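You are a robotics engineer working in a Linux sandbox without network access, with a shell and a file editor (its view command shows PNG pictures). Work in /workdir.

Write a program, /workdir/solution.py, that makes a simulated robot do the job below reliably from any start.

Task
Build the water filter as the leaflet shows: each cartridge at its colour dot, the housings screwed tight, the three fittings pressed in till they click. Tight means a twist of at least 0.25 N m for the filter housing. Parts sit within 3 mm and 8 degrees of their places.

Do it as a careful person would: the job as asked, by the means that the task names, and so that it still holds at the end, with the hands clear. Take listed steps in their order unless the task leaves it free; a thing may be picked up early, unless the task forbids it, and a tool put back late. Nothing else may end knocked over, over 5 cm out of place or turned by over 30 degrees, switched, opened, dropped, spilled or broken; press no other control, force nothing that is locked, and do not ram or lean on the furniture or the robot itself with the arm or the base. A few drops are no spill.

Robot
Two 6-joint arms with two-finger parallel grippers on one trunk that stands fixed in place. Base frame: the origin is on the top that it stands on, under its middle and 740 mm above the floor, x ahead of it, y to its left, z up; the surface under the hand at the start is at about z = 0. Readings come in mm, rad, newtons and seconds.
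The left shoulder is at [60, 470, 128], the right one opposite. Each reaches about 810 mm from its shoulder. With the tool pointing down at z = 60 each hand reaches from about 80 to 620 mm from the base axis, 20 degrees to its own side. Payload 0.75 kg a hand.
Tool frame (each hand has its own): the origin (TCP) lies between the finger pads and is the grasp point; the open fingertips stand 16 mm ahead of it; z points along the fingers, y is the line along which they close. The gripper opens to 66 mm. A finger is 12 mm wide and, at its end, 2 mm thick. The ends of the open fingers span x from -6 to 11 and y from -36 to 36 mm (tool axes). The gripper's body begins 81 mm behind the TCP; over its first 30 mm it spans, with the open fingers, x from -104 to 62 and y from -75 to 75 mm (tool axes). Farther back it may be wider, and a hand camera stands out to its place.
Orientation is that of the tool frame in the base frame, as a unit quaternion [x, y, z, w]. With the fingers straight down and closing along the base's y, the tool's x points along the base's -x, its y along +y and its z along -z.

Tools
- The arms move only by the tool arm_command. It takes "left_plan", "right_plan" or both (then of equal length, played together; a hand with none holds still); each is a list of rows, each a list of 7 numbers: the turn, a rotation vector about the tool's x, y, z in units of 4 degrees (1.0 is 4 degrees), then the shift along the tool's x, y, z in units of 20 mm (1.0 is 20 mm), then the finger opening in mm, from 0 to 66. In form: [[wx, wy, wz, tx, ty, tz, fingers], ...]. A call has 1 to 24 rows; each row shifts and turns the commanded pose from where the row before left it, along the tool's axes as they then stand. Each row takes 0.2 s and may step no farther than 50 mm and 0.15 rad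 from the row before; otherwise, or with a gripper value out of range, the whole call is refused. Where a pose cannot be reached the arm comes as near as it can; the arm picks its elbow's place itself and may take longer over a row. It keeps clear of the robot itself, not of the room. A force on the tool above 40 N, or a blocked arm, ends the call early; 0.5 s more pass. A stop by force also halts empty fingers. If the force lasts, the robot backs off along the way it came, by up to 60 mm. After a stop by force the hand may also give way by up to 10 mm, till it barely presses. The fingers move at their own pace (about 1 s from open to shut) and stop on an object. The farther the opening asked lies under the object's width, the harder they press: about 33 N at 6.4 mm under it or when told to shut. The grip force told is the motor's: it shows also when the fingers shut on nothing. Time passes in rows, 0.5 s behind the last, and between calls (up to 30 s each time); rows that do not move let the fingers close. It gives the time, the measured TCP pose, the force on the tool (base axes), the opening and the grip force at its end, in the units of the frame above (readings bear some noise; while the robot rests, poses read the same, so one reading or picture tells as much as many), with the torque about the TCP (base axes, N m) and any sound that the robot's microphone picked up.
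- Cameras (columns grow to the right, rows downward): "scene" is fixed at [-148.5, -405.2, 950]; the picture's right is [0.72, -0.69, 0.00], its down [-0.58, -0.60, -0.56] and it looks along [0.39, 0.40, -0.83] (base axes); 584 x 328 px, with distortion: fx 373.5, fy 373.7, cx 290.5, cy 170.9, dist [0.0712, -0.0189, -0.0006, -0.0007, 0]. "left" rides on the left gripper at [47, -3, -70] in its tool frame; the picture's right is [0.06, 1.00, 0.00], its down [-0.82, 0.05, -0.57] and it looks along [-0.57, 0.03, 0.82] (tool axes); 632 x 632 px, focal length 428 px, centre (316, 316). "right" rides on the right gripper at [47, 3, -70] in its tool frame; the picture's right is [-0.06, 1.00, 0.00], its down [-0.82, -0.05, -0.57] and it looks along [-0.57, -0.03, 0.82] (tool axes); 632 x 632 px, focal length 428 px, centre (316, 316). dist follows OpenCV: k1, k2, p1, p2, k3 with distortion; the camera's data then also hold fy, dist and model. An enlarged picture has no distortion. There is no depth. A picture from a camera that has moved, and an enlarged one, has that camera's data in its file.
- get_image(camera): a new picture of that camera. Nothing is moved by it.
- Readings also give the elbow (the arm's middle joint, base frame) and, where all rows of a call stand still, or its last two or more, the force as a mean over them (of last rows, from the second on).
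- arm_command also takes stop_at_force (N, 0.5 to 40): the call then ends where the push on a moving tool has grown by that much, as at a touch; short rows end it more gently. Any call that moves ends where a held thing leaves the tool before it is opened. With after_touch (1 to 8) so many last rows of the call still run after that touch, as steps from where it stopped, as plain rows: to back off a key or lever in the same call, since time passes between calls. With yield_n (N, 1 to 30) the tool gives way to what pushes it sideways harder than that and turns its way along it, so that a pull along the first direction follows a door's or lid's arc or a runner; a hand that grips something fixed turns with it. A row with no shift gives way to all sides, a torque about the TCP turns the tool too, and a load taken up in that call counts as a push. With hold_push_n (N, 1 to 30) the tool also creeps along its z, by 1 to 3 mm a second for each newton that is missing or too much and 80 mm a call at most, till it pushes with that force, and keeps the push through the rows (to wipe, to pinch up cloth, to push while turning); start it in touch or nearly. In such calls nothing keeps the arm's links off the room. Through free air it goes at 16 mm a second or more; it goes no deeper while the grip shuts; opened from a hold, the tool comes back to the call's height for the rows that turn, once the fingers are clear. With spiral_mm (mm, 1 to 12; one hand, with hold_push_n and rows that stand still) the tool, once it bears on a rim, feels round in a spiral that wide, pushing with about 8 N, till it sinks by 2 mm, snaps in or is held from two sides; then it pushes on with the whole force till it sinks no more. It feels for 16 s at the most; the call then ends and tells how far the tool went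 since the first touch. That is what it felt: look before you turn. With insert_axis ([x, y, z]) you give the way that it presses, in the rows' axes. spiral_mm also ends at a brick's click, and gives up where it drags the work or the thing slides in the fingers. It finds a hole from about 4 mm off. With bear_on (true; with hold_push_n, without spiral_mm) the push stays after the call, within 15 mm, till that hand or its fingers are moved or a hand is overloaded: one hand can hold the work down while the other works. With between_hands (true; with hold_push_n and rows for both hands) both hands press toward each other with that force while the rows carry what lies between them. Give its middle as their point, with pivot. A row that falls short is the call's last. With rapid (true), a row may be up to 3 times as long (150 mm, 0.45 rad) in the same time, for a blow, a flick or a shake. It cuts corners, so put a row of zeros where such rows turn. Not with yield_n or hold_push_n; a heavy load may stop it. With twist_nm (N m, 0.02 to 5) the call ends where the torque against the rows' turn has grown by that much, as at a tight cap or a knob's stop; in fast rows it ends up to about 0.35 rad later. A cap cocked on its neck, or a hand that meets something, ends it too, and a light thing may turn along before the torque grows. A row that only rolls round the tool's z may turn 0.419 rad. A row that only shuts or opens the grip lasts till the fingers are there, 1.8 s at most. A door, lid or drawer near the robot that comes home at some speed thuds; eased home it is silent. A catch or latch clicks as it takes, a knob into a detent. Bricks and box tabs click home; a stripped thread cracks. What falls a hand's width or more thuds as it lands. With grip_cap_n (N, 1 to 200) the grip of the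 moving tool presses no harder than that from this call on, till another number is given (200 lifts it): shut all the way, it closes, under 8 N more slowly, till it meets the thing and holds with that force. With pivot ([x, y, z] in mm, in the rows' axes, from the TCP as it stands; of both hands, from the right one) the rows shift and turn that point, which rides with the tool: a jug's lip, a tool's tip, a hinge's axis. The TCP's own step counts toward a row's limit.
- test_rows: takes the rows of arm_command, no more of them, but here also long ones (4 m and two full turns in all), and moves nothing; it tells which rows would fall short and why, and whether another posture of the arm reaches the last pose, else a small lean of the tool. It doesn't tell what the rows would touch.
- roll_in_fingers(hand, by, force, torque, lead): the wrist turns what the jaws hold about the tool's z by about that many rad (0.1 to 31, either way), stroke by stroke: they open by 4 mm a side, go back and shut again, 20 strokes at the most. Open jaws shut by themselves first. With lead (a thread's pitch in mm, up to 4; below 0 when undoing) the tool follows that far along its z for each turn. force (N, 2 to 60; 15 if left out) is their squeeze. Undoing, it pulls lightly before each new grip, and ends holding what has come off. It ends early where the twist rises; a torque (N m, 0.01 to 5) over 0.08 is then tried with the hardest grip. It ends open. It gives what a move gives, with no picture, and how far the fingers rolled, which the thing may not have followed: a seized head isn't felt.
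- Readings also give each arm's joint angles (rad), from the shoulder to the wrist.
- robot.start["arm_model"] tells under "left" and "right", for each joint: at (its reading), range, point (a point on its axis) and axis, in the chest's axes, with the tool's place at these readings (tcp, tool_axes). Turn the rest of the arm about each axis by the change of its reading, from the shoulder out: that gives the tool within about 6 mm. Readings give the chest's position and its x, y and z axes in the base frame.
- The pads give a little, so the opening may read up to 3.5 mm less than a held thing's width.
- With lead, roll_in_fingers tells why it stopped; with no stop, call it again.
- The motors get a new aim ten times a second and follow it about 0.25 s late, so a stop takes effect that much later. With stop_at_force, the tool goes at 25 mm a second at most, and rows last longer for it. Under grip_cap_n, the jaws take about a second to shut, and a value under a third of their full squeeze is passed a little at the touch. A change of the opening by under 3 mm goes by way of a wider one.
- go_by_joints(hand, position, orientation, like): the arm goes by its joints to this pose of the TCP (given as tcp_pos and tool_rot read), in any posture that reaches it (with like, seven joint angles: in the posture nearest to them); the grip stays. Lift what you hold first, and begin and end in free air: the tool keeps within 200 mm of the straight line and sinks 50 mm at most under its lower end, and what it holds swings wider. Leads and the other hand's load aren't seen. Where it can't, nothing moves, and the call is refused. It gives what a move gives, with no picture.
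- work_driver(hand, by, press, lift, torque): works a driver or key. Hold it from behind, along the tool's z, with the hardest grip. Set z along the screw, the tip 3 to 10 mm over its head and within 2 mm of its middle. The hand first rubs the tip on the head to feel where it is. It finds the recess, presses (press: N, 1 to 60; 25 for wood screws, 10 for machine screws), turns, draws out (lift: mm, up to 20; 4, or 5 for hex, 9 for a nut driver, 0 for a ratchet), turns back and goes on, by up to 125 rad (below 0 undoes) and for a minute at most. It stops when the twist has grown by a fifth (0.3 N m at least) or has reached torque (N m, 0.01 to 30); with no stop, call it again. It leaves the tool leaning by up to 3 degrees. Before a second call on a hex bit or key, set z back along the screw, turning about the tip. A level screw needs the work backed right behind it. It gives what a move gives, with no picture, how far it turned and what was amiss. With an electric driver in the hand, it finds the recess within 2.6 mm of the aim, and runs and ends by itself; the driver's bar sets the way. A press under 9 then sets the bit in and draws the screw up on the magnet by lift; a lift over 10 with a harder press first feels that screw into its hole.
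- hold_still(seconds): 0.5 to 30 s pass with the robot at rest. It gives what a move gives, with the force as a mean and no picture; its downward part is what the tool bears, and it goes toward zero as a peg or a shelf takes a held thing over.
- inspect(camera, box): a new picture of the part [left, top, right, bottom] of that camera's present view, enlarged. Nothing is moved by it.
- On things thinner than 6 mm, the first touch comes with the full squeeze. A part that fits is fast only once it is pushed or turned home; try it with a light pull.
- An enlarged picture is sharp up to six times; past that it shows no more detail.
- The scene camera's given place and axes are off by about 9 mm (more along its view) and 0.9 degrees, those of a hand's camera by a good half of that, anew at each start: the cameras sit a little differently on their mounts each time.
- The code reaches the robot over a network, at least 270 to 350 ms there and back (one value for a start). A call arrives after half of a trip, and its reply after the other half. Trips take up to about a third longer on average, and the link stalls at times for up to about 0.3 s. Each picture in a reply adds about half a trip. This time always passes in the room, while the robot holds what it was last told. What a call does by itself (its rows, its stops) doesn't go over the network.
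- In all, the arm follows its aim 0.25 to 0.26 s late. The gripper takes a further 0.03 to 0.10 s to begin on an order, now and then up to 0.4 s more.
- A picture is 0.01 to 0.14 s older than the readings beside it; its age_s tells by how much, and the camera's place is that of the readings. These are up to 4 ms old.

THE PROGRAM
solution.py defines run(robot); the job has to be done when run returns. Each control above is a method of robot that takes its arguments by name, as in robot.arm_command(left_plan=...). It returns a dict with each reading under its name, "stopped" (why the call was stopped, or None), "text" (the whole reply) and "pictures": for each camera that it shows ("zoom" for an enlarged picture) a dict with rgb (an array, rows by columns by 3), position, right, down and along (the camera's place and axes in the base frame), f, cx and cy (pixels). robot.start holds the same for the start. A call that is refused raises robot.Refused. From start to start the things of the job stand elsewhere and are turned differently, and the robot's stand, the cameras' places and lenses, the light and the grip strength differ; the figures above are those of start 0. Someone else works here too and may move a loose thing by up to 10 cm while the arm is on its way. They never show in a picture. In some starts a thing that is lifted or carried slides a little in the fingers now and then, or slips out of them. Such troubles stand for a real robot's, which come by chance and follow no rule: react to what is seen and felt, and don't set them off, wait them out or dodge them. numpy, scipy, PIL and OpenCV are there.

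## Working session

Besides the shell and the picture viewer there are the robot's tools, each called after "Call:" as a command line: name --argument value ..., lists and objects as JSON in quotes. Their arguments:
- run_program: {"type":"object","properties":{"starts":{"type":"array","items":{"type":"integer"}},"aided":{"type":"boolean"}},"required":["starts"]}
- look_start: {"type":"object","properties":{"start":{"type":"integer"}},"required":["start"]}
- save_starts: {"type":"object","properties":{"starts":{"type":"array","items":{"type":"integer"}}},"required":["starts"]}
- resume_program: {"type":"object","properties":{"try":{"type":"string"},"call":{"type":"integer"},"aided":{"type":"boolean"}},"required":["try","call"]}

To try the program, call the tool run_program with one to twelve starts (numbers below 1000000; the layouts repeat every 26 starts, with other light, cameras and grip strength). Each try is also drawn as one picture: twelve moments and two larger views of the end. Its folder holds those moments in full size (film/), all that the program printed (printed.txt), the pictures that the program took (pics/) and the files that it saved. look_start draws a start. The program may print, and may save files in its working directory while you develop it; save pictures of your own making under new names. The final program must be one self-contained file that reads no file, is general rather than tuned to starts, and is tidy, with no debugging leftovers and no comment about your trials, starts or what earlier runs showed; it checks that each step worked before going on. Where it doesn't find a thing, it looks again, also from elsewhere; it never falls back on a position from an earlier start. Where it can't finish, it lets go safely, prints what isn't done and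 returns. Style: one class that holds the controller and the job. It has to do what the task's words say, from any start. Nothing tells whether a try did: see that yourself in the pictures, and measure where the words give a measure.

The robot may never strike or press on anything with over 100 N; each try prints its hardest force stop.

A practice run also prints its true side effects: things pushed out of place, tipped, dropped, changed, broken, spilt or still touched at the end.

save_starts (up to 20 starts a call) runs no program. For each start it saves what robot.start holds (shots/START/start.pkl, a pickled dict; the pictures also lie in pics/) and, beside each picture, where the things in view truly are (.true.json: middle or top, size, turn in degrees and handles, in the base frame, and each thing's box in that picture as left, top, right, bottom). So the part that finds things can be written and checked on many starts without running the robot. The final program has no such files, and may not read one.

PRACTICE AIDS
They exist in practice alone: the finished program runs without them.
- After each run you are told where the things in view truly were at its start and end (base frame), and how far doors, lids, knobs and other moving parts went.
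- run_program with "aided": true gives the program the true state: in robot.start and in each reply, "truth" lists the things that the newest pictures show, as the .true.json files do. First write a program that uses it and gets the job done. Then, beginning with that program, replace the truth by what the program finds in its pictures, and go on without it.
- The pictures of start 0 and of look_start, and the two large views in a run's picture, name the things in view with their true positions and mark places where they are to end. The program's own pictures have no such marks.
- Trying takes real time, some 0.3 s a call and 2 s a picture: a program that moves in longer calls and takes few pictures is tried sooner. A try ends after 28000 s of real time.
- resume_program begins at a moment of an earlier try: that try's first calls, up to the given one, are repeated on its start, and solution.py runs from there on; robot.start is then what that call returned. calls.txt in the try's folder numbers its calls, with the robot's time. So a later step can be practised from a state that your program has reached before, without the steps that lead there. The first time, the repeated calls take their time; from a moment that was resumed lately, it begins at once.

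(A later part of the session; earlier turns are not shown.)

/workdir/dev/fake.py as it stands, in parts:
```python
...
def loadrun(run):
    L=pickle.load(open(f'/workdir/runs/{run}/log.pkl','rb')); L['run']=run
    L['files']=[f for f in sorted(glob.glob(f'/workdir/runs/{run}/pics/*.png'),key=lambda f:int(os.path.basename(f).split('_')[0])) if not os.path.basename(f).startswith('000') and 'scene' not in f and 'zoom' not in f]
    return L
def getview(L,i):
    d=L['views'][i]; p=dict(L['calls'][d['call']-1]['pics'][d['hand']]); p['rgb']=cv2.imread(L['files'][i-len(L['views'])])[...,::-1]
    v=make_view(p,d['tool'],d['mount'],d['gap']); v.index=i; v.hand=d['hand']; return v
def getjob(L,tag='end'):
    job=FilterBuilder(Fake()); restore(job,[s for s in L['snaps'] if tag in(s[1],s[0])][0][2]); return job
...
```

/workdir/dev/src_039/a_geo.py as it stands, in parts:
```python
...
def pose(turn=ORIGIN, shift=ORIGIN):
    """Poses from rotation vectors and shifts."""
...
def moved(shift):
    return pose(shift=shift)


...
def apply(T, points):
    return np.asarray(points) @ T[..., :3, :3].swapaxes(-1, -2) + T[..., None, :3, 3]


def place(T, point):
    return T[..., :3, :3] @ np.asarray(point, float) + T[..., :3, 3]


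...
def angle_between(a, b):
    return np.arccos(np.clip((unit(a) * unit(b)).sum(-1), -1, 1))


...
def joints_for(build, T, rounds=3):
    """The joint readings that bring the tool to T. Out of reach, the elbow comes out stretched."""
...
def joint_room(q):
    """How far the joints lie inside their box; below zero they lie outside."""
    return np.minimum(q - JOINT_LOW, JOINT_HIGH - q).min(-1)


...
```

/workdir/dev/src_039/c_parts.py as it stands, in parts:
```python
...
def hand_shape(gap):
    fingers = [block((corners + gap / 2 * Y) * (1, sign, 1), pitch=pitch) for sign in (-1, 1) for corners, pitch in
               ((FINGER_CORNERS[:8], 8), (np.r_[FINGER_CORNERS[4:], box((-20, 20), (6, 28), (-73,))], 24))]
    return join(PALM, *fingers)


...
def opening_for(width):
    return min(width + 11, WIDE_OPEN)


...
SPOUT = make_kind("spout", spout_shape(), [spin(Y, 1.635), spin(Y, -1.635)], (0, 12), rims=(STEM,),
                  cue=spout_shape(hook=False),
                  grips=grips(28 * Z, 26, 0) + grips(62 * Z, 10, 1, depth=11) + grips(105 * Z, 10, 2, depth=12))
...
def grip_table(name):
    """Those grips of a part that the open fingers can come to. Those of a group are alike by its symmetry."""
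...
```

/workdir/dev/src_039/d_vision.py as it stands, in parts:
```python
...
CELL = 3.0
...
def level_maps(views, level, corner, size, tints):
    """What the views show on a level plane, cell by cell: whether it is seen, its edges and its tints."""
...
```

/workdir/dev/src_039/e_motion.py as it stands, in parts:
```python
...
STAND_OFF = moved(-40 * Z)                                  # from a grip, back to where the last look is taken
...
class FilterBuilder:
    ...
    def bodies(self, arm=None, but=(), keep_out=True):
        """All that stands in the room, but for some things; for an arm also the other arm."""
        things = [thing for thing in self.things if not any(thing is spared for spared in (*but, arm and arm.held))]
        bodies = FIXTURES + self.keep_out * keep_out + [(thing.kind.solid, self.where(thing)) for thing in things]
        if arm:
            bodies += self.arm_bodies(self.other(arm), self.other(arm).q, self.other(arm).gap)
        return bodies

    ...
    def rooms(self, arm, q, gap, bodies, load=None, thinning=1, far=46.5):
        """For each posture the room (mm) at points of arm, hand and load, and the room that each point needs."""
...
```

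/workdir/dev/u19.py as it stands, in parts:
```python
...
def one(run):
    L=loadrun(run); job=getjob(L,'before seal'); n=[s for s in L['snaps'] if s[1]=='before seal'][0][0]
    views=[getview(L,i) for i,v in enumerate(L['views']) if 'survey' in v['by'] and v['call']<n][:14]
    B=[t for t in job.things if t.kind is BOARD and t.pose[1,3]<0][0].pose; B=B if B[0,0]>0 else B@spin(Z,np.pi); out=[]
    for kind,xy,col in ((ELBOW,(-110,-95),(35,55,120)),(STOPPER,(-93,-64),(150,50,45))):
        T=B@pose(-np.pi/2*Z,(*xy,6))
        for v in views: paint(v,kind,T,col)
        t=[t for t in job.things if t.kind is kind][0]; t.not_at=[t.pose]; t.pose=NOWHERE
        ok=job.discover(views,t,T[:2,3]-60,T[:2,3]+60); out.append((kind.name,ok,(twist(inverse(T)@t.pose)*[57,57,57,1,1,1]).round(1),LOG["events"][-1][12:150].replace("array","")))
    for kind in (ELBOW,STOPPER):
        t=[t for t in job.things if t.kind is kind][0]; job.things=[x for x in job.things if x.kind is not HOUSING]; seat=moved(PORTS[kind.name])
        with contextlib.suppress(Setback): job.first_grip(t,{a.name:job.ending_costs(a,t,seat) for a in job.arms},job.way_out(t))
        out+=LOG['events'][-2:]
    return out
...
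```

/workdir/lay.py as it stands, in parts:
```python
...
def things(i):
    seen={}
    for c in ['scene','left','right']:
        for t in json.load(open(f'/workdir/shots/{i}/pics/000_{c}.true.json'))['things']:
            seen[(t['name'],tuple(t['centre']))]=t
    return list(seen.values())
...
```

Call:
run_program --starts '[116,117,118,119,120,121,122,123,124,130,140,141]' --aided true

```text
start 116: the program ran to its end; ended at 2158 s after 821 calls; force stops 0; side effects: none; picture: runs/039_start116/film.png
truly, at the start (base frame, mm): water filter base middle [177.0, 61.0, 26.0], turned 73.0 degrees; housing seal middle [233.0, 327.0, 31.0], turned -90.0 degrees; orange filter cartridge middle [181.0, 564.0, 50.0], turned -16.0 degrees; housing seal middle [318.0, 327.0, 31.0], turned -90.0 degrees; black filter cartridge middle [403.0, 440.0, 55.0], turned -90.0 degrees; housing seal middle [403.0, 327.0, 31.0], turned -90.0 degrees; green filter cartridge middle [141.0, 295.0, 50.0], turned 115.0 degrees; filter housing middle [209.0, -172.0, 80.0], turned 15.0 degrees; filter housing middle [325.0, -199.0, 80.0], turned -74.0 degrees; filter housing middle [400.0, -212.0, 80.0], turned -180.0 degrees; inlet elbow middle [432.0, -389.0, 8.0], turned -78.0 degrees; filter spout middle [593.0, -159.0, 11.0], turned 58.0 degrees; drain stopper middle [234.0, -398.0, 16.0], turned -138.0 degrees; housing board middle [315.0, -256.0, 10.0], turned -91.0 degrees; water filter leaflet middle [566.0, 81.0, 133.0], turned -90.0 degrees; cartridge board middle [318.0, 380.0, 14.0], turned -90.0 degrees
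truly, at the end (base frame, mm): water filter base middle [178.0, 61.0, 26.0], turned 73.0 degrees; orange filter cartridge middle [153.0, -20.0, 78.0], turned 88.0 degrees; housing seal middle [178.0, 62.0, 31.0], turned -16.0 degrees; black filter cartridge middle [178.0, 61.0, 78.0], turned -91.0 degrees; housing seal middle [202.0, 142.0, 30.0], turned -17.0 degrees; green filter cartridge middle [202.0, 143.0, 78.0], turned 100.0 degrees; filter housing middle [154.0, -20.0, 93.0], turned -173.0 degrees; filter housing middle [178.0, 61.0, 93.0], turned -22.0 degrees; filter housing middle [202.0, 143.0, 93.0], turned -160.0 degrees; inlet elbow middle [145.0, -80.0, 49.0], turned 75.0 degrees; filter spout middle [221.0, 199.0, 112.0], turned 73.0 degrees; drain stopper middle [246.0, 192.0, 44.0], turned 58.0 degrees; cartridge board middle [318.0, 380.0, 14.0], turned -90.0 degrees; housing board middle [315.0, -256.0, 10.0], turned -91.0 degrees
Setback: there is no way to bring the stopper to its place
The filter is built.
calls 821 pics 189 real 2446 cpu 283

start 117: the program ran to its end; ended at 2100 s after 814 calls; force stops 0; side effects: none; picture: runs/039_start117/film.png
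truly, at the start (base frame, mm): water filter base middle [266.0, -56.0, 26.0], turned -11.0 degrees; housing seal middle [236.0, 229.0, 31.0], turned -81.0 degrees; orange filter cartridge middle [302.0, 353.0, 55.0], turned -81.0 degrees; housing seal middle [320.0, 242.0, 31.0], turned -81.0 degrees; black filter cartridge middle [394.0, 476.0, 50.0], turned 75.0 degrees; housing seal middle [404.0, 255.0, 31.0], turned -81.0 degrees; green filter cartridge middle [316.0, 497.0, 50.0], turned -110.0 degrees; filter housing middle [311.0, -306.0, 80.0], turned -171.0 degrees; filter housing middle [387.0, -310.0, 80.0], turned -80.0 degrees; filter housing middle [453.0, -231.0, 80.0], turned 109.0 degrees; inlet elbow middle [104.0, -209.0, 8.0], turned 124.0 degrees; filter spout middle [616.0, -179.0, 11.0], turned 81.0 degrees; drain stopper middle [204.0, -376.0, 16.0], turned 161.0 degrees; housing board middle [368.0, -310.0, 10.0], turned -90.0 degrees; cartridge board middle [311.0, 294.0, 14.0], turned -81.0 degrees; water filter leaflet middle [587.0, 46.0, 133.0], turned -93.0 degrees
truly, at the end (base frame, mm): water filter base middle [265.0, -59.0, 26.0], turned -11.0 degrees; orange filter cartridge middle [181.0, -44.0, 78.0], turned 44.0 degrees; black filter cartridge middle [265.0, -59.0, 78.0], turned 79.0 degrees; housing seal middle [348.0, -74.0, 31.0], turned 65.0 degrees; green filter cartridge middle [348.0, -74.0, 78.0], turned 104.0 degrees; filter housing middle [181.0, -43.0, 93.0], turned -9.0 degrees; filter housing middle [348.0, -74.0, 93.0], turned -82.0 degrees; filter housing middle [265.0, -59.0, 93.0], turned -89.0 degrees; inlet elbow middle [121.0, -41.0, 49.0], turned -9.0 degrees; filter spout middle [408.0, -88.0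, 112.0], turned -9.0 degrees; drain stopper middle [402.0, -113.0, 44.0], turned 91.0 degrees; housing board middle [368.0, -310.0, 10.0], turned -90.0 degrees; cartridge board middle [311.0, 294.0, 14.0], turned -81.0 degrees
The filter is built.
calls 814 pics 198 real 2402 cpu 297

start 118: the program ran to its end; ended at 2252 s after 855 calls; force stops 0; side effects: none; picture: runs/039_start118/film.png
truly, at the start (base frame, mm): water filter base middle [273.0, 28.0, 26.0], turned 7.0 degrees; housing seal middle [236.0, 274.0, 31.0], turned -89.0 degrees; orange filter cartridge middle [297.0, 474.0, 50.0], turned -166.0 degrees; housing seal middle [321.0, 275.0, 31.0], turned -89.0 degrees; black filter cartridge middle [374.0, 473.0, 50.0], turned -111.0 degrees; housing seal middle [406.0, 276.0, 31.0], turned -89.0 degrees; green filter cartridge middle [235.0, 387.0, 55.0], turned -89.0 degrees; filter housing middle [267.0, -312.0, 80.0], turned -117.0 degrees; filter housing middle [311.0, -217.0, 80.0], turned 178.0 degrees; filter housing middle [416.0, -288.0, 80.0], turned 165.0 degrees; inlet elbow middle [481.0, -462.0, 8.0], turned -30.0 degrees; filter spout middle [264.0, -552.0, 9.0], turned -90.0 degrees; drain stopper middle [179.0, -230.0, 16.0], turned -91.0 degrees; cartridge board middle [321.0, 328.0, 14.0], turned -89.0 degrees; housing board middle [364.0, -290.0, 10.0], turned -92.0 degrees; water filter leaflet middle [618.0, 10.0, 133.0], turned -90.0 degrees
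truly, at the end (base frame, mm): water filter base middle [274.0, 30.0, 26.0], turned 8.0 degrees; orange filter cartridge middle [190.0, 19.0, 78.0], turned -7.0 degrees; housing seal middle [274.0, 30.0, 31.0], turned -81.0 degrees; black filter cartridge middle [274.0, 30.0, 78.0], turned -43.0 degrees; housing seal middle [358.0, 40.0, 31.0], turned -82.0 degrees; green filter cartridge middle [358.0, 41.0, 78.0], turned 173.0 degrees; filter housing middle [274.0, 30.0, 93.0], turned -145.0 degrees; filter housing middle [190.0, 19.0, 93.0], turned 166.0 degrees; filter housing middle [358.0, 42.0, 93.0], turned 180.0 degrees; inlet elbow middle [131.0, 3.0, 49.0], turned 8.0 degrees; filter spout middle [418.0, 48.0, 112.0], turned 9.0 degrees; drain stopper middle [421.0, 22.0, 44.0], turned -94.0 degrees; cartridge board middle [321.0, 328.0, 14.0], turned -89.0 degrees; housing board middle [364.0, -290.0, 10.0], turned -92.0 degrees
Setback: the stopper is not where it was
The filter is built.
calls 855 pics 200 real 2543 cpu 289

start 119: the program ran to its end; ended at 2087 s after 771 calls; force stops 0; side effects: none; picture: runs/039_start119/film.png
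truly, at the start (base frame, mm): water filter base middle [226.0, 12.0, 26.0], turned -96.0 degrees; housing seal middle [233.0, 277.0, 31.0], turned -90.0 degrees; orange filter cartridge middle [312.0, 497.0, 50.0], turned -109.0 degrees; black filter cartridge middle [403.0, 390.0, 55.0], turned -90.0 degrees; housing seal middle [403.0, 277.0, 31.0], turned -90.0 degrees; green filter cartridge middle [30.0, 285.0, 50.0], turned 122.0 degrees; filter housing middle [235.0, -279.0, 80.0], turned 145.0 degrees; filter housing middle [318.0, -250.0, 80.0], turned -90.0 degrees; filter housing middle [334.0, -343.0, 80.0], turned -106.0 degrees; filter spout middle [24.0, -157.0, 10.0], turned 172.0 degrees; drain stopper middle [362.0, -466.0, 16.0], turned 80.0 degrees; water filter leaflet middle [581.0, 19.0, 133.0], turned -91.0 degrees; housing board middle [318.0, -310.0, 10.0], turned -90.0 degrees; cartridge board middle [318.0, 330.0, 14.0], turned -90.0 degrees
truly, at the end (base frame, mm): water filter base middle [225.0, 11.0, 26.0], turned -96.0 degrees; orange filter cartridge middle [235.0, 96.0, 78.0], turned -159.0 degrees; black filter cartridge middle [225.0, 11.0, 78.0], turned 145.0 degrees; green filter cartridge middle [215.0, -73.0, 78.0], turned -139.0 degrees; filter housing middle [225.0, 11.0, 93.0], turned 131.0 degrees; filter housing middle [234.0, 96.0, 93.0], turned -149.0 degrees; filter housing middle [215.0, -73.0, 93.0], turned 152.0 degrees; inlet elbow middle [233.0, 156.0, 49.0], turned -93.0 degrees; filter spout middle [206.0, -132.0, 112.0], turned -96.0 degrees; drain stopper middle [181.0, -129.0, 44.0], turned 179.0 degrees; housing board middle [318.0, -310.0, 10.0], turned -90.0 degrees; cartridge board middle [318.0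, 330.0, 14.0], turned -90.0 degrees
The filter is built.
calls 771 pics 188 real 2386 cpu 275

start 120: the program ran to its end; ended at 1980 s after 753 calls; force stops 0; side effects: none; picture: runs/039_start120/film.png
truly, at the start (base frame, mm): water filter base middle [339.0, 40.0, 26.0], turned 38.0 degrees; housing seal middle [283.0, 277.0, 31.0], turned -90.0 degrees; orange filter cartridge middle [368.0, 390.0, 55.0], turned -90.0 degrees; housing seal middle [368.0, 277.0, 31.0], turned -90.0 degrees; black filter cartridge middle [409.0, 526.0, 50.0], turned -98.0 degrees; housing seal middle [453.0, 277.0, 31.0], turned -90.0 degrees; green filter cartridge middle [61.0, 255.0, 50.0], turned 26.0 degrees; filter housing middle [283.0, -250.0, 80.0], turned -90.0 degrees; filter housing middle [365.0, -290.0, 80.0], turned 135.0 degrees; filter housing middle [453.0, -275.0, 80.0], turned -21.0 degrees; inlet elbow middle [562.0, -267.0, 8.0], turned -2.0 degrees; filter spout middle [393.0, -485.0, 10.0], turned -176.0 degrees; drain stopper middle [156.0, -143.0, 16.0], turned 16.0 degrees; housing board middle [368.0, -310.0, 10.0], turned -90.0 degrees; cartridge board middle [368.0, 330.0, 14.0], turned -90.0 degrees; water filter leaflet middle [625.0, -5.0, 133.0], turned -91.0 degrees
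truly, at the end (base frame, mm): water filter base middle [338.0, 40.0, 26.0], turned 38.0 degrees; housing seal middle [338.0, 41.0, 30.0], turned -51.0 degrees; orange filter cartridge middle [272.0, -13.0, 78.0], turned -37.0 degrees; housing seal middle [272.0, -12.0, 31.0], turned -51.0 degrees; black filter cartridge middle [338.0, 40.0, 78.0], turned 150.0 degrees; green filter cartridge middle [405.0, 93.0, 78.0], turned 34.0 degrees; filter housing middle [272.0, -13.0, 93.0], turned -90.0 degrees; filter housing middle [338.0, 40.0, 93.0], turned 120.0 degrees; filter housing middle [405.0, 93.0, 93.0], turned -20.0 degrees; inlet elbow middle [230.0, -56.0, 49.0], turned 41.0 degrees; filter spout middle [453.0, 129.0, 112.0], turned 39.0 degrees; drain stopper middle [469.0, 108.0, 44.0], turned -36.0 degrees; cartridge board middle [368.0, 330.0, 14.0], turned -90.0 degrees; housing board middle [368.0, -310.0, 10.0], turned -90.0 degrees
The filter is built.
calls 753 pics 187 real 2381 cpu 284

start 121: the program ran to its end; ended at 2105 s after 797 calls; force stops 0; side effects: none; picture: runs/039_start121/film.png
truly, at the start (base frame, mm): water filter base middle [373.0, 13.0, 26.0], turned -87.0 degrees; housing seal middle [283.0, 277.0, 31.0], turned -90.0 degrees; orange filter cartridge middle [457.0, 499.0, 50.0], turned 79.0 degrees; housing seal middle [368.0, 277.0, 31.0], turned -90.0 degrees; black filter cartridge middle [453.0, 390.0, 55.0], turned -90.0 degrees; housing seal middle [453.0, 277.0, 31.0], turned -90.0 degrees; green filter cartridge middle [333.0, 478.0, 50.0], turned 33.0 degrees; filter housing middle [237.0, -345.0, 80.0], turned 63.0 degrees; filter housing middle [361.0, -269.0, 80.0],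 turned -165.0 degrees; filter housing middle [439.0, -339.0, 80.0], turned -97.0 degrees; inlet elbow middle [180.0, -43.0, 8.0], turned 149.0 degrees; filter spout middle [235.0, -432.0, 19.0], turned 62.0 degrees; drain stopper middle [464.0, -99.0, 16.0], turned 110.0 degrees; cartridge board middle [368.0, 330.0, 14.0], turned -90.0 degrees; water filter leaflet middle [618.0, 10.0, 133.0], turned -90.0 degrees; housing board middle [324.0, -335.0, 10.0], turned -96.0 degrees
truly, at the end (base frame, mm): water filter base middle [372.0, 12.0, 26.0], turned -87.0 degrees; housing seal middle [377.0, -72.0, 31.0], turned 138.0 degrees; orange filter cartridge middle [367.0, 98.0, 78.0], turned -23.0 degrees; black filter cartridge middle [372.0, 12.0, 78.0], turned -58.0 degrees; housing seal middle [372.0, 13.0, 30.0], turned 32.0 degrees; green filter cartridge middle [378.0, -73.0, 78.0], turned -130.0 degrees; filter housing middle [377.0, -72.0, 93.0], turned 44.0 degrees; filter housing middle [368.0, 97.0, 93.0], turned 147.0 degrees; filter housing middle [372.0, 12.0, 93.0], turned -177.0 degrees; inlet elbow middle [356.0, 156.0, 49.0], turned -84.0 degrees; filter spout middle [379.0, -132.0, 112.0], turned -87.0 degrees; drain stopper middle [353.0, -134.0, 44.0], turned 38.0 degrees; cartridge board middle [368.0, 330.0, 14.0], turned -90.0 degrees; housing board middle [324.0, -335.0, 10.0], turned -96.0 degrees
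The filter is built.
calls 797 pics 188 real 2455 cpu 290

start 122: the program ran to its end; ended at 1979 s after 745 calls; force stops 0; side effects: none; picture: runs/039_start122/film.png
truly, at the start (base frame, mm): water filter base middle [253.0, -34.0, 26.0], turned 153.0 degrees; housing seal middle [283.0, 277.0, 31.0], turned -90.0 degrees; orange filter cartridge middle [283.0, 522.0, 50.0], turned 75.0 degrees; housing seal middle [368.0, 277.0, 31.0], turned -90.0 degrees; black filter cartridge middle [350.0, 493.0, 50.0], turned 94.0 degrees; housing seal middle [453.0, 277.0, 31.0], turned -90.0 degrees; green filter cartridge middle [160.0, 328.0, 50.0], turned 10.0 degrees; filter housing middle [218.0, -213.0, 80.0], turned -139.0 degrees; filter housing middle [280.0, -341.0, 80.0], turned -135.0 degrees; filter housing middle [324.0, -228.0, 80.0], turned -100.0 degrees; inlet elbow middle [601.0, -300.0, 8.0], turned 33.0 degrees; filter spout middle [571.0, -401.0, 10.0], turned 92.0 degrees; housing board middle [324.0, -294.0, 10.0], turned -88.0 degrees; cartridge board middle [368.0, 330.0, 14.0], turned -90.0 degrees; water filter leaflet middle [613.0, -22.0, 133.0], turned -90.0 degrees
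truly, at the end (base frame, mm): water filter base middle [253.0, -36.0, 26.0], turned 154.0 degrees; orange filter cartridge middle [329.0, -73.0, 78.0], turned -144.0 degrees; housing seal middle [177.0, 1.0, 31.0], turned -115.0 degrees; green filter cartridge middle [177.0, 1.0, 78.0], turned 120.0 degrees; filter housing middle [330.0, -73.0, 93.0], turned -112.0 degrees; filter housing middle [177.0, 1.0, 93.0], turned -93.0 degrees; filter housing middle [253.0, -36.0, 93.0], turned -57.0 degrees; inlet elbow middle [387.0, -92.0, 49.0], turned 155.0 degrees; filter spout middle [124.0, 29.0, 112.0], turned 153.0 degrees; drain stopper middle [135.0, 53.0, 44.0], turned 28.0 degrees; cartridge board middle [368.0, 330.0, 14.0], turned -90.0 degrees; housing board middle [324.0, -294.0, 10.0], turned -88.0 degrees
The filter is built.
calls 745 pics 180 real 2340 cpu 283

start 123: the program ran to its end; ended at 2187 s after 825 calls; force stops 0; side effects: none; picture: runs/039_start123/film.png
truly, at the start (base frame, mm): water filter base middle [273.0, -7.0, 26.0], turned -111.0 degrees; housing seal middle [243.0, 255.0, 31.0], turned -92.0 degrees; orange filter cartridge middle [357.0, 439.0, 50.0], turned -60.0 degrees; housing seal middle [328.0, 253.0, 31.0], turned -92.0 degrees; black filter cartridge middle [557.0, 491.0, 50.0], turned 20.0 degrees; housing seal middle [412.0, 250.0, 31.0], turned -92.0 degrees; green filter cartridge middle [246.0, 368.0, 55.0], turned -92.0 degrees; filter housing middle [288.0, -295.0, 80.0], turned -65.0 degrees; filter housing middle [368.0, -250.0, 80.0], turned -90.0 degrees; filter housing middle [445.0, -281.0, 80.0], turned 0.0 degrees; inlet elbow middle [602.0, -267.0, 8.0], turned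 28.0 degrees; filter spout middle [568.0, -426.0, 10.0], turned 49.0 degrees; drain stopper middle [102.0, -328.0, 16.0], turned 16.0 degrees; housing board middle [368.0, -310.0, 10.0], turned -90.0 degrees; cartridge board middle [329.0, 306.0, 14.0], turned -92.0 degrees; water filter leaflet middle [618.0, 10.0, 133.0], turned -90.0 degrees
truly, at the end (base frame, mm): water filter base middle [274.0, -6.0, 26.0], turned -111.0 degrees; orange filter cartridge middle [305.0, 73.0, 78.0], turned 1.0 degrees; black filter cartridge middle [273.0, -5.0, 78.0], turned -172.0 degrees; filter housing middle [274.0, -6.0, 93.0], turned -92.0 degrees; filter housing middle [304.0, 74.0, 93.0], turned -74.0 degrees; filter housing middle [243.0, -85.0, 93.0], turned 151.0 degrees; inlet elbow middle [318.0, 133.0, 49.0], turned -111.0 degrees; filter spout middle [219.0, -140.0, 112.0], turned -111.0 degrees; drain stopper middle [195.0, -131.0, 44.0], turned -56.0 degrees; housing board middle [368.0, -310.0, 10.0], turned -90.0 degrees; cartridge board middle [329.0, 306.0, 14.0], turned -92.0 degrees
Setback: the black cartridge has slipped out of the fingers
The filter is built.
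calls 825 pics 191 real 2449 cpu 289

start 124: the program ran to its end; ended at 3228 s after 1116 calls; force stops 0; side effects: none; picture: runs/039_start124/film.png
truly, at the start (base frame, mm): water filter base middle [390.0, -5.0, 26.0], turned -87.0 degrees; housing seal middle [271.0, 256.0, 31.0], turned -85.0 degrees; orange filter cartridge middle [299.0, 506.0, 50.0], turned 86.0 degrees; housing seal middle [356.0, 263.0, 31.0], turned -85.0 degrees; black filter cartridge middle [430.0, 384.0, 55.0], turned -85.0 degrees; housing seal middle [440.0, 271.0, 31.0], turned -85.0 degrees; green filter cartridge middle [261.0, 368.0, 55.0], turned -85.0 degrees; filter housing middle [262.0, -357.0, 80.0], turned 79.0 degrees; filter housing middle [335.0, -270.0, 80.0], turned -47.0 degrees; filter housing middle [472.0, -223.0, 80.0], turned -68.0 degrees; inlet elbow middle [378.0, -458.0, 8.0], turned -107.0 degrees; filter spout middle [666.0, -270.0, 10.0], turned 118.0 degrees; drain stopper middle [302.0, -66.0, 16.0], turned -177.0 degrees; cartridge board middle [351.0, 316.0, 14.0], turned -85.0 degrees; housing board middle [368.0, -310.0, 10.0], turned -90.0 degrees; water filter leaflet middle [613.0, 46.0, 133.0], turned -91.0 degrees
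truly, at the end (base frame, mm): water filter base middle [387.0, -4.0, 26.0], turned -87.0 degrees; orange filter cartridge middle [384.0, 80.0, 78.0], turned -7.0 degrees; black filter cartridge middle [388.0, -4.0, 78.0], turned -82.0 degrees; green filter cartridge middle [391.0, -89.0, 78.0], turned 32.0 degrees; filter housing middle [391.0, -89.0, 93.0], turned 74.0 degrees; filter housing middle [387.0, -4.0, 93.0], turned -67.0 degrees; filter housing middle [384.0, 80.0, 93.0], turned -162.0 degrees; inlet elbow middle [373.0, 140.0, 49.0], turned -90.0 degrees; filter spout middle [666.0, -270.0, 10.0], turned 118.0 degrees; drain stopper middle [366.0, -151.0, 44.0], turned -86.0 degrees; cartridge board middle [351.0, 316.0, 14.0], turned -85.0 degrees; housing board middle [368.0, -310.0, 10.0], turned -90.0 degrees
Setback: the seal has shifted in the fingers
Setback: there is no way to grip the spout
Setback: there is no way to grip the spout
Setback: there is no way to grip the spout
Setback: there is no way to grip the spout
Setback: there is no way to grip the spout
Setback: there is no way to grip the spout
Setback: there is no way to grip the spout
Setback: there is no way to grip the spout
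Setback: there is no way to grip the spout
Setback: there is no way to grip the spout
Setback: the spout is nowhere to be seen
Setback: there is no way to grip the spout
Giving up: the spout could not be put in
Not done: spout
calls 1116 pics 316 real 3272 cpu 665

start 130: the program ran to its end; ended at 2119 s after 815 calls; force stops 0; side effects: none; picture: runs/039_start130/film.png
truly, at the start (base frame, mm): water filter base middle [303.0, 78.0, 26.0], turned 5.0 degrees; housing seal middle [283.0, 277.0, 31.0], turned -90.0 degrees; orange filter cartridge middle [412.0, 495.0, 50.0], turned 147.0 degrees; housing seal middle [368.0, 277.0, 31.0], turned -90.0 degrees; black filter cartridge middle [593.0, 461.0, 50.0], turned 16.0 degrees; housing seal middle [453.0, 277.0, 31.0], turned -90.0 degrees; green filter cartridge middle [192.0, 309.0, 50.0], turned -112.0 degrees; filter housing middle [274.0, -300.0, 80.0], turned -136.0 degrees; filter housing middle [365.0, -277.0, 80.0], turned -71.0 degrees; filter housing middle [456.0, -311.0, 80.0], turned 105.0 degrees; inlet elbow middle [329.0, -119.0, 8.0], turned 63.0 degrees; filter spout middle [194.0, -92.0, 10.0], turned 101.0 degrees; drain stopper middle [220.0, -431.0, 16.0], turned -126.0 degrees; cartridge board middle [368.0, 330.0, 14.0], turned -90.0 degrees; water filter leaflet middle [627.0, 10.0, 133.0], turned -90.0 degrees; housing board middle [368.0, -310.0, 10.0], turned -90.0 degrees
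truly, at the end (base frame, mm): water filter base middle [302.0, 80.0, 26.0], turned 4.0 degrees; orange filter cartridge middle [218.0, 73.0, 78.0], turned -135.0 degrees; housing seal middle [303.0, 79.0, 31.0], turned 96.0 degrees; black filter cartridge middle [302.0, 79.0, 78.0], turned 95.0 degrees; housing seal middle [387.0, 85.0, 31.0], turned 96.0 degrees; green filter cartridge middle [387.0, 86.0, 78.0], turned 101.0 degrees; filter housing middle [302.0, 80.0, 93.0], turned -154.0 degrees; filter housing middle [218.0, 73.0, 93.0], turned -59.0 degrees; filter housing middle [387.0, 86.0, 93.0], turned 131.0 degrees; inlet elbow middle [158.0, 60.0, 49.0], turned 4.0 degrees; filter spout middle [447.0, 89.0, 112.0], turned 4.0 degrees; drain stopper middle [449.0, 63.0, 44.0], turned 87.0 degrees; cartridge board middle [368.0, 330.0, 14.0], turned -90.0 degrees; housing board middle [368.0, -310.0, 10.0], turned -90.0 degrees
Setback: the left arm fell short
Setback: the left arm stopped in row 6 (left hand): the arm was blocked (upper arm on something outside); the commanded pose is now the measured one
The filter is built.
calls 815 pics 196 real 2417 cpu 285

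start 140: the program ran to its end; ended at 2015 s after 749 calls; force stops 0; side effects: none; picture: runs/039_start140/film.png
truly, at the start (base frame, mm): water filter base middle [256.0, 59.0, 26.0], turned 10.0 degrees; housing seal middle [278.0, 239.0, 31.0], turned -92.0 degrees; orange filter cartridge middle [328.0, 489.0, 50.0], turned -130.0 degrees; housing seal middle [363.0, 237.0, 31.0], turned -92.0 degrees; black filter cartridge middle [518.0, 452.0, 50.0], turned 53.0 degrees; housing seal middle [448.0, 234.0, 31.0], turned -92.0 degrees; green filter cartridge middle [209.0, 342.0, 50.0], turned 49.0 degrees; filter housing middle [295.0, -404.0, 80.0], turned -132.0 degrees; filter housing middle [383.0, -356.0, 80.0], turned 84.0 degrees; filter housing middle [396.0, -260.0, 80.0], turned 93.0 degrees; inlet elbow middle [279.0, -206.0, 8.0], turned -77.0 degrees; filter spout middle [388.0, -122.0, 10.0], turned 16.0 degrees; drain stopper middle [243.0, -252.0, 22.0], turned -60.0 degrees; cartridge board middle [364.0, 290.0, 14.0], turned -92.0 degrees; water filter leaflet middle [618.0, 10.0, 133.0], turned -90.0 degrees; housing board middle [390.0, -354.0, 10.0], turned -87.0 degrees
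truly, at the end (base frame, mm): water filter base middle [256.0, 59.0, 26.0], turned 10.0 degrees; orange filter cartridge middle [173.0, 44.0, 78.0], turned -16.0 degrees; housing seal middle [257.0, 59.0, 31.0], turned -79.0 degrees; black filter cartridge middle [257.0, 59.0, 78.0], turned 106.0 degrees; housing seal middle [340.0, 73.0, 31.0], turned -78.0 degrees; green filter cartridge middle [340.0, 73.0, 78.0], turned 134.0 degrees; filter housing middle [340.0, 73.0, 93.0], turned 19.0 degrees; filter housing middle [256.0, 59.0, 93.0], turned 56.0 degrees; filter housing middle [173.0, 45.0, 93.0], turned -84.0 degrees; inlet elbow middle [116.0, 26.0, 49.0], turned 15.0 degrees; filter spout middle [400.0, 81.0, 112.0], turned 10.0 degrees; drain stopper middle [404.0, 56.0, 44.0], turned -138.0 degrees; housing board middle [390.0, -354.0, 10.0], turned -87.0 degrees; cartridge board middle [364.0, 290.0, 14.0], turned -92.0 degrees
Setback: the right arm stopped in row 12 (right hand): the held thing left the tool; the commanded pose is now the measured one
The filter is built.
calls 749 pics 188 real 2359 cpu 288

start 141: the program ran to its end; ended at 2147 s after 844 calls; force stops 0; side effects: none; picture: runs/039_start141/film.png
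truly, at the start (base frame, mm): water filter base middle [238.0, -24.0, 26.0], turned -125.0 degrees; housing seal middle [274.0, 253.0, 31.0], turned -90.0 degrees; orange filter cartridge middle [456.0, 484.0, 50.0], turned 51.0 degrees; housing seal middle [359.0, 253.0, 31.0], turned -90.0 degrees; black filter cartridge middle [444.0, 366.0, 55.0], turned -90.0 degrees; housing seal middle [444.0, 253.0, 31.0], turned -90.0 degrees; green filter cartridge middle [242.0, 474.0, 50.0], turned 74.0 degrees; filter housing middle [249.0, -262.0, 80.0], turned -89.0 degrees; filter housing middle [335.0, -309.0, 80.0], turned 22.0 degrees; filter housing middle [419.0, -260.0, 80.0], turned -89.0 degrees; inlet elbow middle [600.0, -362.0, 8.0], turned 180.0 degrees; filter spout middle [400.0, -385.0, 89.0], turned -89.0 degrees; drain stopper middle [342.0, -467.0, 16.0], turned -22.0 degrees; cartridge board middle [359.0, 306.0, 14.0], turned -90.0 degrees; housing board middle [335.0, -321.0, 10.0], turned -89.0 degrees; water filter leaflet middle [609.0, 33.0, 133.0], turned -89.0 degrees
truly, at the end (base frame, mm): water filter base middle [237.0, -22.0, 26.0], turned -128.0 degrees; housing seal middle [290.0, 44.0, 31.0], turned -37.0 degrees; orange filter cartridge middle [290.0, 45.0, 78.0], turned 132.0 degrees; black filter cartridge middle [237.0, -23.0, 78.0], turned -39.0 degrees; housing seal middle [185.0, -90.0, 31.0], turned -69.0 degrees; green filter cartridge middle [186.0, -90.0, 78.0], turned 127.0 degrees; filter housing middle [289.0, 45.0, 93.0], turned 59.0 degrees; filter housing middle [186.0, -90.0, 93.0], turned -112.0 degrees; filter housing middle [237.0, -22.0, 93.0], turned -63.0 degrees; inlet elbow middle [319.0, 98.0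, 49.0], turned -128.0 degrees; filter spout middle [147.0, -136.0, 112.0], turned -127.0 degrees; drain stopper middle [127.0, -120.0, 44.0], turned -133.0 degrees; housing board middle [335.0, -321.0, 10.0], turned -89.0 degrees; cartridge board middle [359.0, 306.0, 14.0], turned -90.0 degrees
Setback: the housing does not go in
The filter is built.
calls 844 pics 212 real 2532 cpu 295
```

```bash
cd /workdir/dev; W=170 ./ev 039_124 'head pan' | grep -A16 "SNAP before spout" | cut -c1-170; for r in 028_46 032_72; do W=170 ./ev $r 'head pan' | grep -A10 "SNAP before spout" | cut -c1-170; done; echo; grep -B7 -A3 "SETBACK" /workdir/runs/039_start130/events.txt | cut -c1-260
```

```text
[758] SNAP before spout
[763] fit#319 spout m0.65 t0.70 q0.67 n380 [0.1 -0.4 0.4] true-[-3.7 -2.5 -0.7]
[763] fit#320 spout m0.65 t0.70 q0.67 n380 [-0. 0. 0.] true-[-3.7 -2.5 -0.8]
[763] fit#321 spout m0.65 t0.70 q0.67 n380 [-0. 0. 0.] true-[-3.7 -2.5 -0.8]
[763] grips [0 0] [0, 71] [0 0] inf
[763] SETBACK there is no way to grip the spout
[763] SNAP setback
[768] fit#322 spout m0.67 t0.72 q0.72 n442 [0.2 0.2 -0.1] true-[-3.8 -2.7 -0.7]
[768] fit#323 spout m0.67 t0.72 q0.72 n442 [0. 0. -0.] true-[-3.8 -2.7 -0.7]
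[768] fit#324 spout m0.67 t0.72 q0.72 n442 [-0. 0. -0.] true-[-3.8 -2.7 -0.7]
[768] grips [0 0] [0, 71] [0 0] inf
[768] SETBACK there is no way to grip the spout
[768] SNAP setback
[776] fit#325 spout m0.65 t0.74 q0.73 n420 [-0.4 -0.2 0.8] true-[-3.4 -2.5 -1.5]
[776] fit#326 spout m0.66 t0.74 q0.73 n420 [-0. -0. 0.] true-[-3.4 -2.5 -1.5]
[776] fit#327 spout m0.65 t0.74 q0.73 n420 [-0. -0. 0.] true-[-3.4 -2.5 -1.5]
[776] grips [0 0] [0, 71] [0 0] inf
[831] SNAP before spout
[836] fit#330 spout m0.82 t0.82 q0.83 n345 [0.8 0.6 -1.4] true-[-4.3 -0.6 -0.2]
[836] fit#331 spout m0.82 t0.82 q0.84 n345 [0. 0. -0.] true-[-4.3 -0.6 -0.2]
[836] fit#332 spout m0.82 t0.82 q0.84 n345 [0. 0. -0.] true-[-4.3 -0.6 -0.2]
[836] grips [0 2] [0, 69] [0 2] 66.49
[836] pick right 10 cost 7.13 28.57 lean 30.75 [0. 0. 45.]
[839] fit#333 spout m0.62 t0.76 q0.80 n111 [-0.6 -0.1 0.7] true-[-3.6 -0.5 -0.9]
[844] at grip [-0.04 -0.05 -0.16 0.3 -0.9 -1.24]
[845] gap 9.00 of 10
[846] SNAP pass spout
[850] fit#334 spout m0.73 t0.69 q0.69 n53 [1.8 1.7 -1.2] true-[-3.9 -0.3 -0.7]
```

View /workdir/runs/039_start124/film/11_3228s.png

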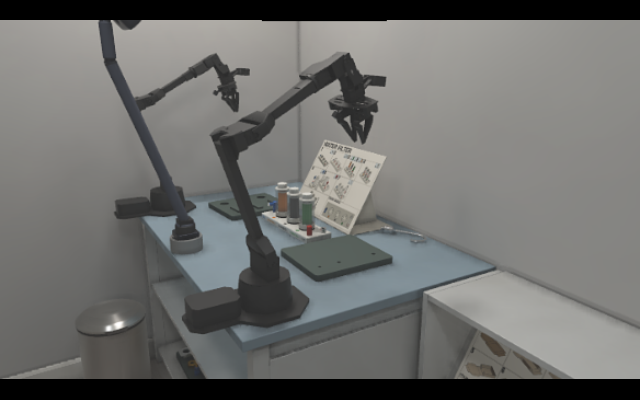

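```bash
cd /workdir/dev; cat > /tmp/q.py <<'E'
import sys; sys.path.insert(0,'/workdir/dev')
from fake import *
L=loadrun('039_start124'); job=getjob(L,763); t=[t for t in job.things if t.kind is SPOUT][0]; arm=job.right
print(job.walls, job.table, apply(t.pose,[(0,0,0),(0,0,28),(0,0,62),(0,0,105),(0,-32,161),(0,-64,120)]))
print('leaflet', apply(job.things[1].pose,[(-210,-96,0),(210,-96,0),(210,95,0),(210,37,265)]))
tb=grip_table('spout'); tools=t.pose@tb.tools
ways=[tools, tools @ moved(-14 * Z), tools @ STAND_OFF, moved(45*Z)@tools]; q=joints_for(arm.build,np.array(ways),2)
inside=joint_room(q).min(0); bodies=job.bodies(but=[t])
for i in np.argsort(-inside)[:40]:
    c=[]
    for k in range(4):
        room,need=job.rooms(arm,q[k,i],opening_for(tb.widths[i]),bodies,far=26.); c.append((room/need).min())
    H=apply(tools[i],hand_shape(opening_for(tb.widths[i])).skin[:,:3])
    print(i,tb.widths[i],round(place(tb.tools[i],(2.8,0,10))[2]),'in',inside[i].round(2),'q3',q[:,i,2].min().round(2),'q5',q[:,i,4].min().round(2),'lean',round(np.degrees(angle_between(tools[i,:3,2],-Z))),np.array(c),'low',H[:,2].min().round(1))
E
python /tmp/q.py;  W=260 ./ev 039_130 'xxxx' | grep -B7 -A3 "SETBACK" | cut -c1-260
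```

```text
[670. 608. 750.] [[ -60. -589.]
 [ 670.  608.]] [[ 638.68 -185.97   16.5 ]
 [ 656.44 -207.54   14.71]
 [ 678.   -233.74   12.55]
 [ 705.28 -266.87    9.81]
 [ 716.07 -330.33    5.71]
 [ 665.34 -319.04    7.78]]
leaflet [[ 522.87  256.64    5.48]
 [ 517.96 -163.34    5.76]
 [ 708.95 -165.57    4.53]
 [ 652.66 -164.73  269.9 ]]
326 26 28 in 0.35 q3 1.05 q5 0.69 lean 33 [-13.8   -0.13   1.68 -13.8 ] low -2.4
122 26 28 in 0.35 q3 1.03 q5 0.7 lean 33 [-12.74  -0.4    1.17 -12.74] low -2.6
305 26 28 in 0.33 q3 1.58 q5 0.63 lean 76 [-17.09 -10.31  -5.42   0.5 ] low -39.4
149 26 28 in 0.33 q3 1.57 q5 0.63 lean 76 [-17.09 -10.31  -5.49   0.96] low -39.8
98 26 28 in 0.33 q3 1.06 q5 0.74 lean 39 [-12.95  -0.5   -0.13 -12.95] low -3.3
350 26 28 in 0.33 q3 1.06 q5 0.73 lean 39 [-13.78  -1.14  -0.12 -13.78] low -2.9
674 10 62 in 0.32 q3 0.98 q5 0.71 lean 33 [-43.94 -29.54  -2.8  -43.94] low 1.2
458 10 62 in 0.32 q3 0.97 q5 0.72 lean 33 [-42.88 -28.48  -1.74 -42.88] low 1.0
653 10 62 in 0.31 q3 1.51 q5 0.65 lean 76 [-36.05 -15.35  -5.73 -36.05] low -41.1
172 26 28 in 0.31 q3 1.31 q5 0.72 lean 63 [-14.69  -4.82  -2.95  -5.83] low -18.7
302 26 28 in 0.31 q3 0.94 q5 0.82 lean 31 [-14.09  -3.94  -1.26 -14.09] low -2.2
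434 10 62 in 0.31 q3 1.02 q5 0.72 lean 39 [-42.63 -24.96   0.53 -42.62] low 0.2
376 26 29 in 0.31 q3 1.37 q5 0.72 lean 67 [-16.06  -5.2   -2.13  -2.61] low -26.9
698 10 62 in 0.31 q3 1.02 q5 0.72 lean 39 [-43.45 -25.78   0.01 -43.45] low 0.6
485 10 62 in 0.31 q3 1.5 q5 0.65 lean 76 [-34.64 -13.95  -5.79 -34.65] low -41.4
375 26 29 in 0.3 q3 1.23 q5 0.75 lean 58 [-11.4   -1.53  -0.09  -8.42] low -7.1
146 26 28 in 0.3 q3 0.92 q5 0.84 lean 31 [-13.99  -5.01  -3.56 -13.99] low -2.1
943 10 105 in 0.3 q3 1.08 q5 0.6 lean 46 [-95.9  -81.15 -53.75 -95.9 ] low -2.3
353 26 28 in 0.29 q3 1.58 q5 0.62 lean 76 [-17.11 -10.35  -5.51   0.45] low -39.9
171 26 28 in 0.29 q3 1.09 q5 0.8 lean 49 [-11.25  -6.96  -5.58 -10.03] low -5.6
779 10 105 in 0.29 q3 1.05 q5 0.61 lean 46 [-94.49 -79.74 -52.34 -94.49] low -2.2
101 26 28 in 0.28 q3 1.59 q5 0.61 lean 76 [-17.12 -10.36  -5.44  -0.01] low -39.5
1012 10 104 in 0.28 q3 1.32 q5 0.6 lean 67 [-88.24 -62.71 -15.29 -88.24] low -30.7
77 26 29 in 0.28 q3 1.45 q5 0.81 lean 78 [-17.89 -11.83  -6.24  -0.58] low -42.8
1011 10 104 in 0.27 q3 1.17 q5 0.64 lean 58 [-92.11 -69.12 -26.43 -92.11] low -10.4
377 26 29 in 0.26 q3 1.43 q5 0.82 lean 78 [-17.88 -11.82  -6.37  -0.7 ] low -43.5
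734 10 104 in 0.26 q3 0.93 q5 0.71 lean 39 [-95.9  -78.24 -45.42 -95.9 ] low -1.8
986 10 104 in 0.26 q3 0.94 q5 0.71 lean 39 [-96.73 -79.06 -46.25 -96.73] low -1.3
281 26 28 in 0.26 q3 1.42 q5 0.84 lean 77 [-17.86 -11.78  -6.21   0.42] low -42.7
508 10 62 in 0.26 q3 1.21 q5 0.78 lean 63 [-38.16 -25.03  -6.12 -38.16] low -20.0
650 10 62 in 0.26 q3 0.84 q5 0.89 lean 31 [-44.84 -34.69 -15.85 -44.84] low 1.5
962 10 104 in 0.26 q3 0.86 q5 0.75 lean 33 [-97.46 -83.06 -56.32 -97.46] low -0.7
173 26 28 in 0.25 q3 1.4 q5 0.84 lean 77 [-17.85 -11.77  -6.33  -4.34] low -43.4
758 10 104 in 0.25 q3 0.84 q5 0.77 lean 33 [-96.4  -82.   -55.26 -96.4 ] low -0.9
74 26 29 in 0.25 q3 0.99 q5 0.92 lean 49 [-12.44  -2.74  -0.14 -12.44] low -3.4
482 10 62 in 0.24 q3 0.81 q5 0.9 lean 31 [-44.74 -34.59 -15.74 -44.74] low 1.6
713 10 104 in 0.24 q3 1.4 q5 0.7 lean 78 [-84.8 -57.6  -7.1 -84.8] low -47.1
374 26 29 in 0.24 q3 0.99 q5 0.92 lean 49 [-12.87  -2.78  -0.13 -12.87] low -2.8
1013 10 104 in 0.23 q3 1.38 q5 0.71 lean 78 [-84.65 -57.45  -7.14 -84.65] low -47.8
507 10 62 in 0.23 q3 0.97 q5 0.87 lean 49 [-42.73 -33.08 -15.15 -42.73] low -0.7
```

```bash
cd /workdir/dev; cat > u20.py <<'E'
from fake import *
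import multiprocessing as mp
def prof(views, axis, inner, outer):
    corner, size = np.array([150.0, -550]), np.array([170, 366])
    corner[axis], size[axis] = min(inner, outer), abs(outer - inner) / CELL
    maps = level_maps(views, 0, corner, size, ())
    return corner[axis]+CELL*np.arange(size[axis]), (1 - 2 * axis) * maps["cos"].sum(axis) / np.maximum(maps["seen"].sum(axis), 30)
def one(d):
    run=os.path.basename(d); L=loadrun(run)
    if not any(s[1]=='before seal' for s in L['snaps']): return
    job=getjob(L,'before seal'); n=[s for s in L['snaps'] if s[1]=='before seal'][0][0]
    views=[getview(L,i) for i,v in enumerate(L['views']) if 'survey' in v['by'] and v['call']<n]
    far=max(apply(t.pose,t.kind.points)[:,0].max() for t in job.things); fy=max(apply(t.pose,t.kind.points)[:,1].max() for t in job.things)
    P=[prof(views,0,670,800),prof(views,1,560,720),prof(views,1,-520,-700)]
    return int(run.split('start')[1])%26,run[1:].replace('start',''),job.table.ravel()[1:].astype(int).tolist(),round(far),round(fy),[(int(x[s.argmax()]),round(float(s.max()),2)) for x,s in P]
R=sorted(r for r in mp.Pool(2).map(one,sorted(glob.glob('/workdir/runs/03[1279]_*'))) if r)
for r in R: print(*r)
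E
time python u20.py; grep -n "SETBACK" /workdir/runs/039_start130/events.txt; ls /workdir/runs/039_start130
```

```text
0 31_52 [-589, 739, 605] 725 511 [(748, 0.53), (611, 0.77), (-592, 0.81)]
0 39_130 [-592, 736, 605] 723 510 [(745, 0.53), (608, 0.85), (-592, 0.8)]
1 31_53 [-592, 736, 605] 721 537 [(745, 0.67), (611, 0.83), (-595, 0.75)]
2 32_54 [-538, 694, 659] 666 562 [(703, 0.6), (662, 0.74), (-541, 0.81)]
3 31_55 [-592, 745, 605] 724 491 [(748, 0.43), (620, 0.86), (-592, 0.8)]
3 37_81 [-592, 745, 605] 724 490 [(748, 0.63), (620, 0.83), (-595, 0.78)]
4 31_56 [-538, 739, 659] 681 552 [(754, 0.47), (668, 0.81), (-538, 0.69)]
5 32_57 [-541, 742, 659] 717 550 [(751, 0.54), (662, 0.78), (-541, 0.74)]
5 37_83 [-541, 745, 656] 717 547 [(754, 0.59), (659, 0.8), (-544, 0.76)]
6 31_58 [-586, 739, 608] 725 539 [(748, 0.66), (614, 0.76), (-589, 0.87)]
7 31_59 [-589, 739, 608] 721 504 [(751, 0.51), (611, 0.79), (-592, 0.84)]
8 32_60 [-586, 739, 611] 717 530 [(742, 0.42), (626, 0.8), (-589, 0.79)]
8 37_86 [-589, 730, 608] 716 529 [(739, 0.54), (626, 0.85), (-589, 0.81)]
9 31_61 [-592, 745, 605] 727 538 [(754, 0.73), (608, 0.82), (-592, 0.81)]
10 31_62 [-589, 739, 605] 717 506 [(754, 0.64), (611, 0.83), (-589, 0.73)]
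10 39_140 [-589, 742, 608] 717 506 [(748, 0.48), (623, 0.81), (-589, 0.84)]
11 31_63 [-589, 751, 608] 712 503 [(754, 0.41), (614, 0.82), (-589, 0.81)]
11 39_141 [-589, 748, 608] 713 503 [(754, 0.49), (614, 0.85), (-595, 0.76)]
12 32_64 [-538, 688, 659] 660 582 [(694, 0.7), (662, 0.78), (-541, 0.81)]
12 37_90 [-541, 688, 656] 662 580 [(697, 0.57), (668, 0.7), (-541, 0.8)]
12 39_116 [-538, 688, 659] 660 582 [(703, 0.56), (665, 0.75), (-541, 0.82)]
13 32_65 [-592, 736, 608] 685 514 [(742, 0.6), (611, 0.82), (-592, 0.75)]
13 37_91 [-589, 736, 605] 683 512 [(745, 0.59), (608, 0.73), (-592, 0.8)]
13 39_117 [-589, 739, 602] 685 512 [(748, 0.61), (608, 0.79), (-592, 0.8)]
14 32_66 [-589, 745, 608] 721 492 [(751, 0.66), (614, 0.84), (-589, 0.71)]
14 37_92 [-589, 745, 611] 721 541 [(757, 0.59), (617, 0.86), (-589, 0.7)]
14 39_118 [-589, 745, 608] 722 492 [(760, 0.49), (614, 0.82), (-592, 0.68)]
15 31_67 [-583, 694, 614] 680 518 [(709, 0.47), (617, 0.8), (-589, 0.85)]
15 39_119 [-583, 691, 611] 680 518 [(706, 0.49), (617, 0.81), (-586, 0.85)]
16 32_68 [-589, 748, 608] 674 543 [(757, 0.7), (623, 0.83), (-592, 0.85)]
16 37_94 [-589, 739, 608] 726 541 [(745, 0.54), (611, 0.76), (-592, 0.8)]
16 39_120 [-592, 742, 605] 729 541 [(748, 0.57), (611, 0.79), (-592, 0.8)]
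17 32_69 [-589, 742, 608] 716 516 [(751, 0.52), (611, 0.81), (-592, 0.81)]
17 37_95 [-589, 745, 608] 718 515 [(754, 0.47), (611, 0.78), (-592, 0.87)]
17 39_121 [-592, 748, 605] 718 513 [(754, 0.69), (608, 0.83), (-592, 0.85)]
18 31_70 [-586, 739, 611] 710 541 [(751, 0.53), (629, 0.75), (-589, 0.8)]
18 37_96 [-586, 736, 608] 710 541 [(748, 0.56), (614, 0.83), (-589, 0.8)]
18 39_122 [-586, 739, 611] 708 542 [(748, 0.51), (623, 0.76), (-586, 0.79)]
19 31_71 [-589, 745, 608] 720 508 [(760, 0.51), (611, 0.81), (-592, 0.85)]
19 39_123 [-592, 745, 605] 720 506 [(751, 0.63), (608, 0.77), (-592, 0.84)]
20 32_72 [-589, 748, 608] 731 522 [(757, 0.57), (611, 0.88), (-592, 0.9)]
20 39_124 [-589, 670, 608] 731 522 [(751, 0.39), (611, 0.79), (-592, 0.85)]
21 32_73 [-589, 733, 608] 719 528 [(745, 0.56), (611, 0.84), (-592, 0.81)]
22 32_74 [-586, 733, 608] 717 512 [(745, 0.49), (623, 0.8), (-589, 0.85)]
22 37_100 [-583, 733, 611] 717 514 [(745, 0.48), (623, 0.77), (-586, 0.8)]
23 32_75 [-589, 742, 605] 704 495 [(751, 0.64), (611, 0.75), (-592, 0.69)]
23 37_101 [-589, 742, 608] 707 496 [(751, 0.45), (620, 0.86), (-592, 0.66)]
25 37_77 [-589, 745, 605] 729 490 [(754, 0.53), (611, 0.85), (-592, 0.82)]
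calls.txt
events.txt
film
film.png
log.pkl
pics
printed.txt
solution.py
real	0m17.106s
user	0m28.592s
sys	0m1.691s
```

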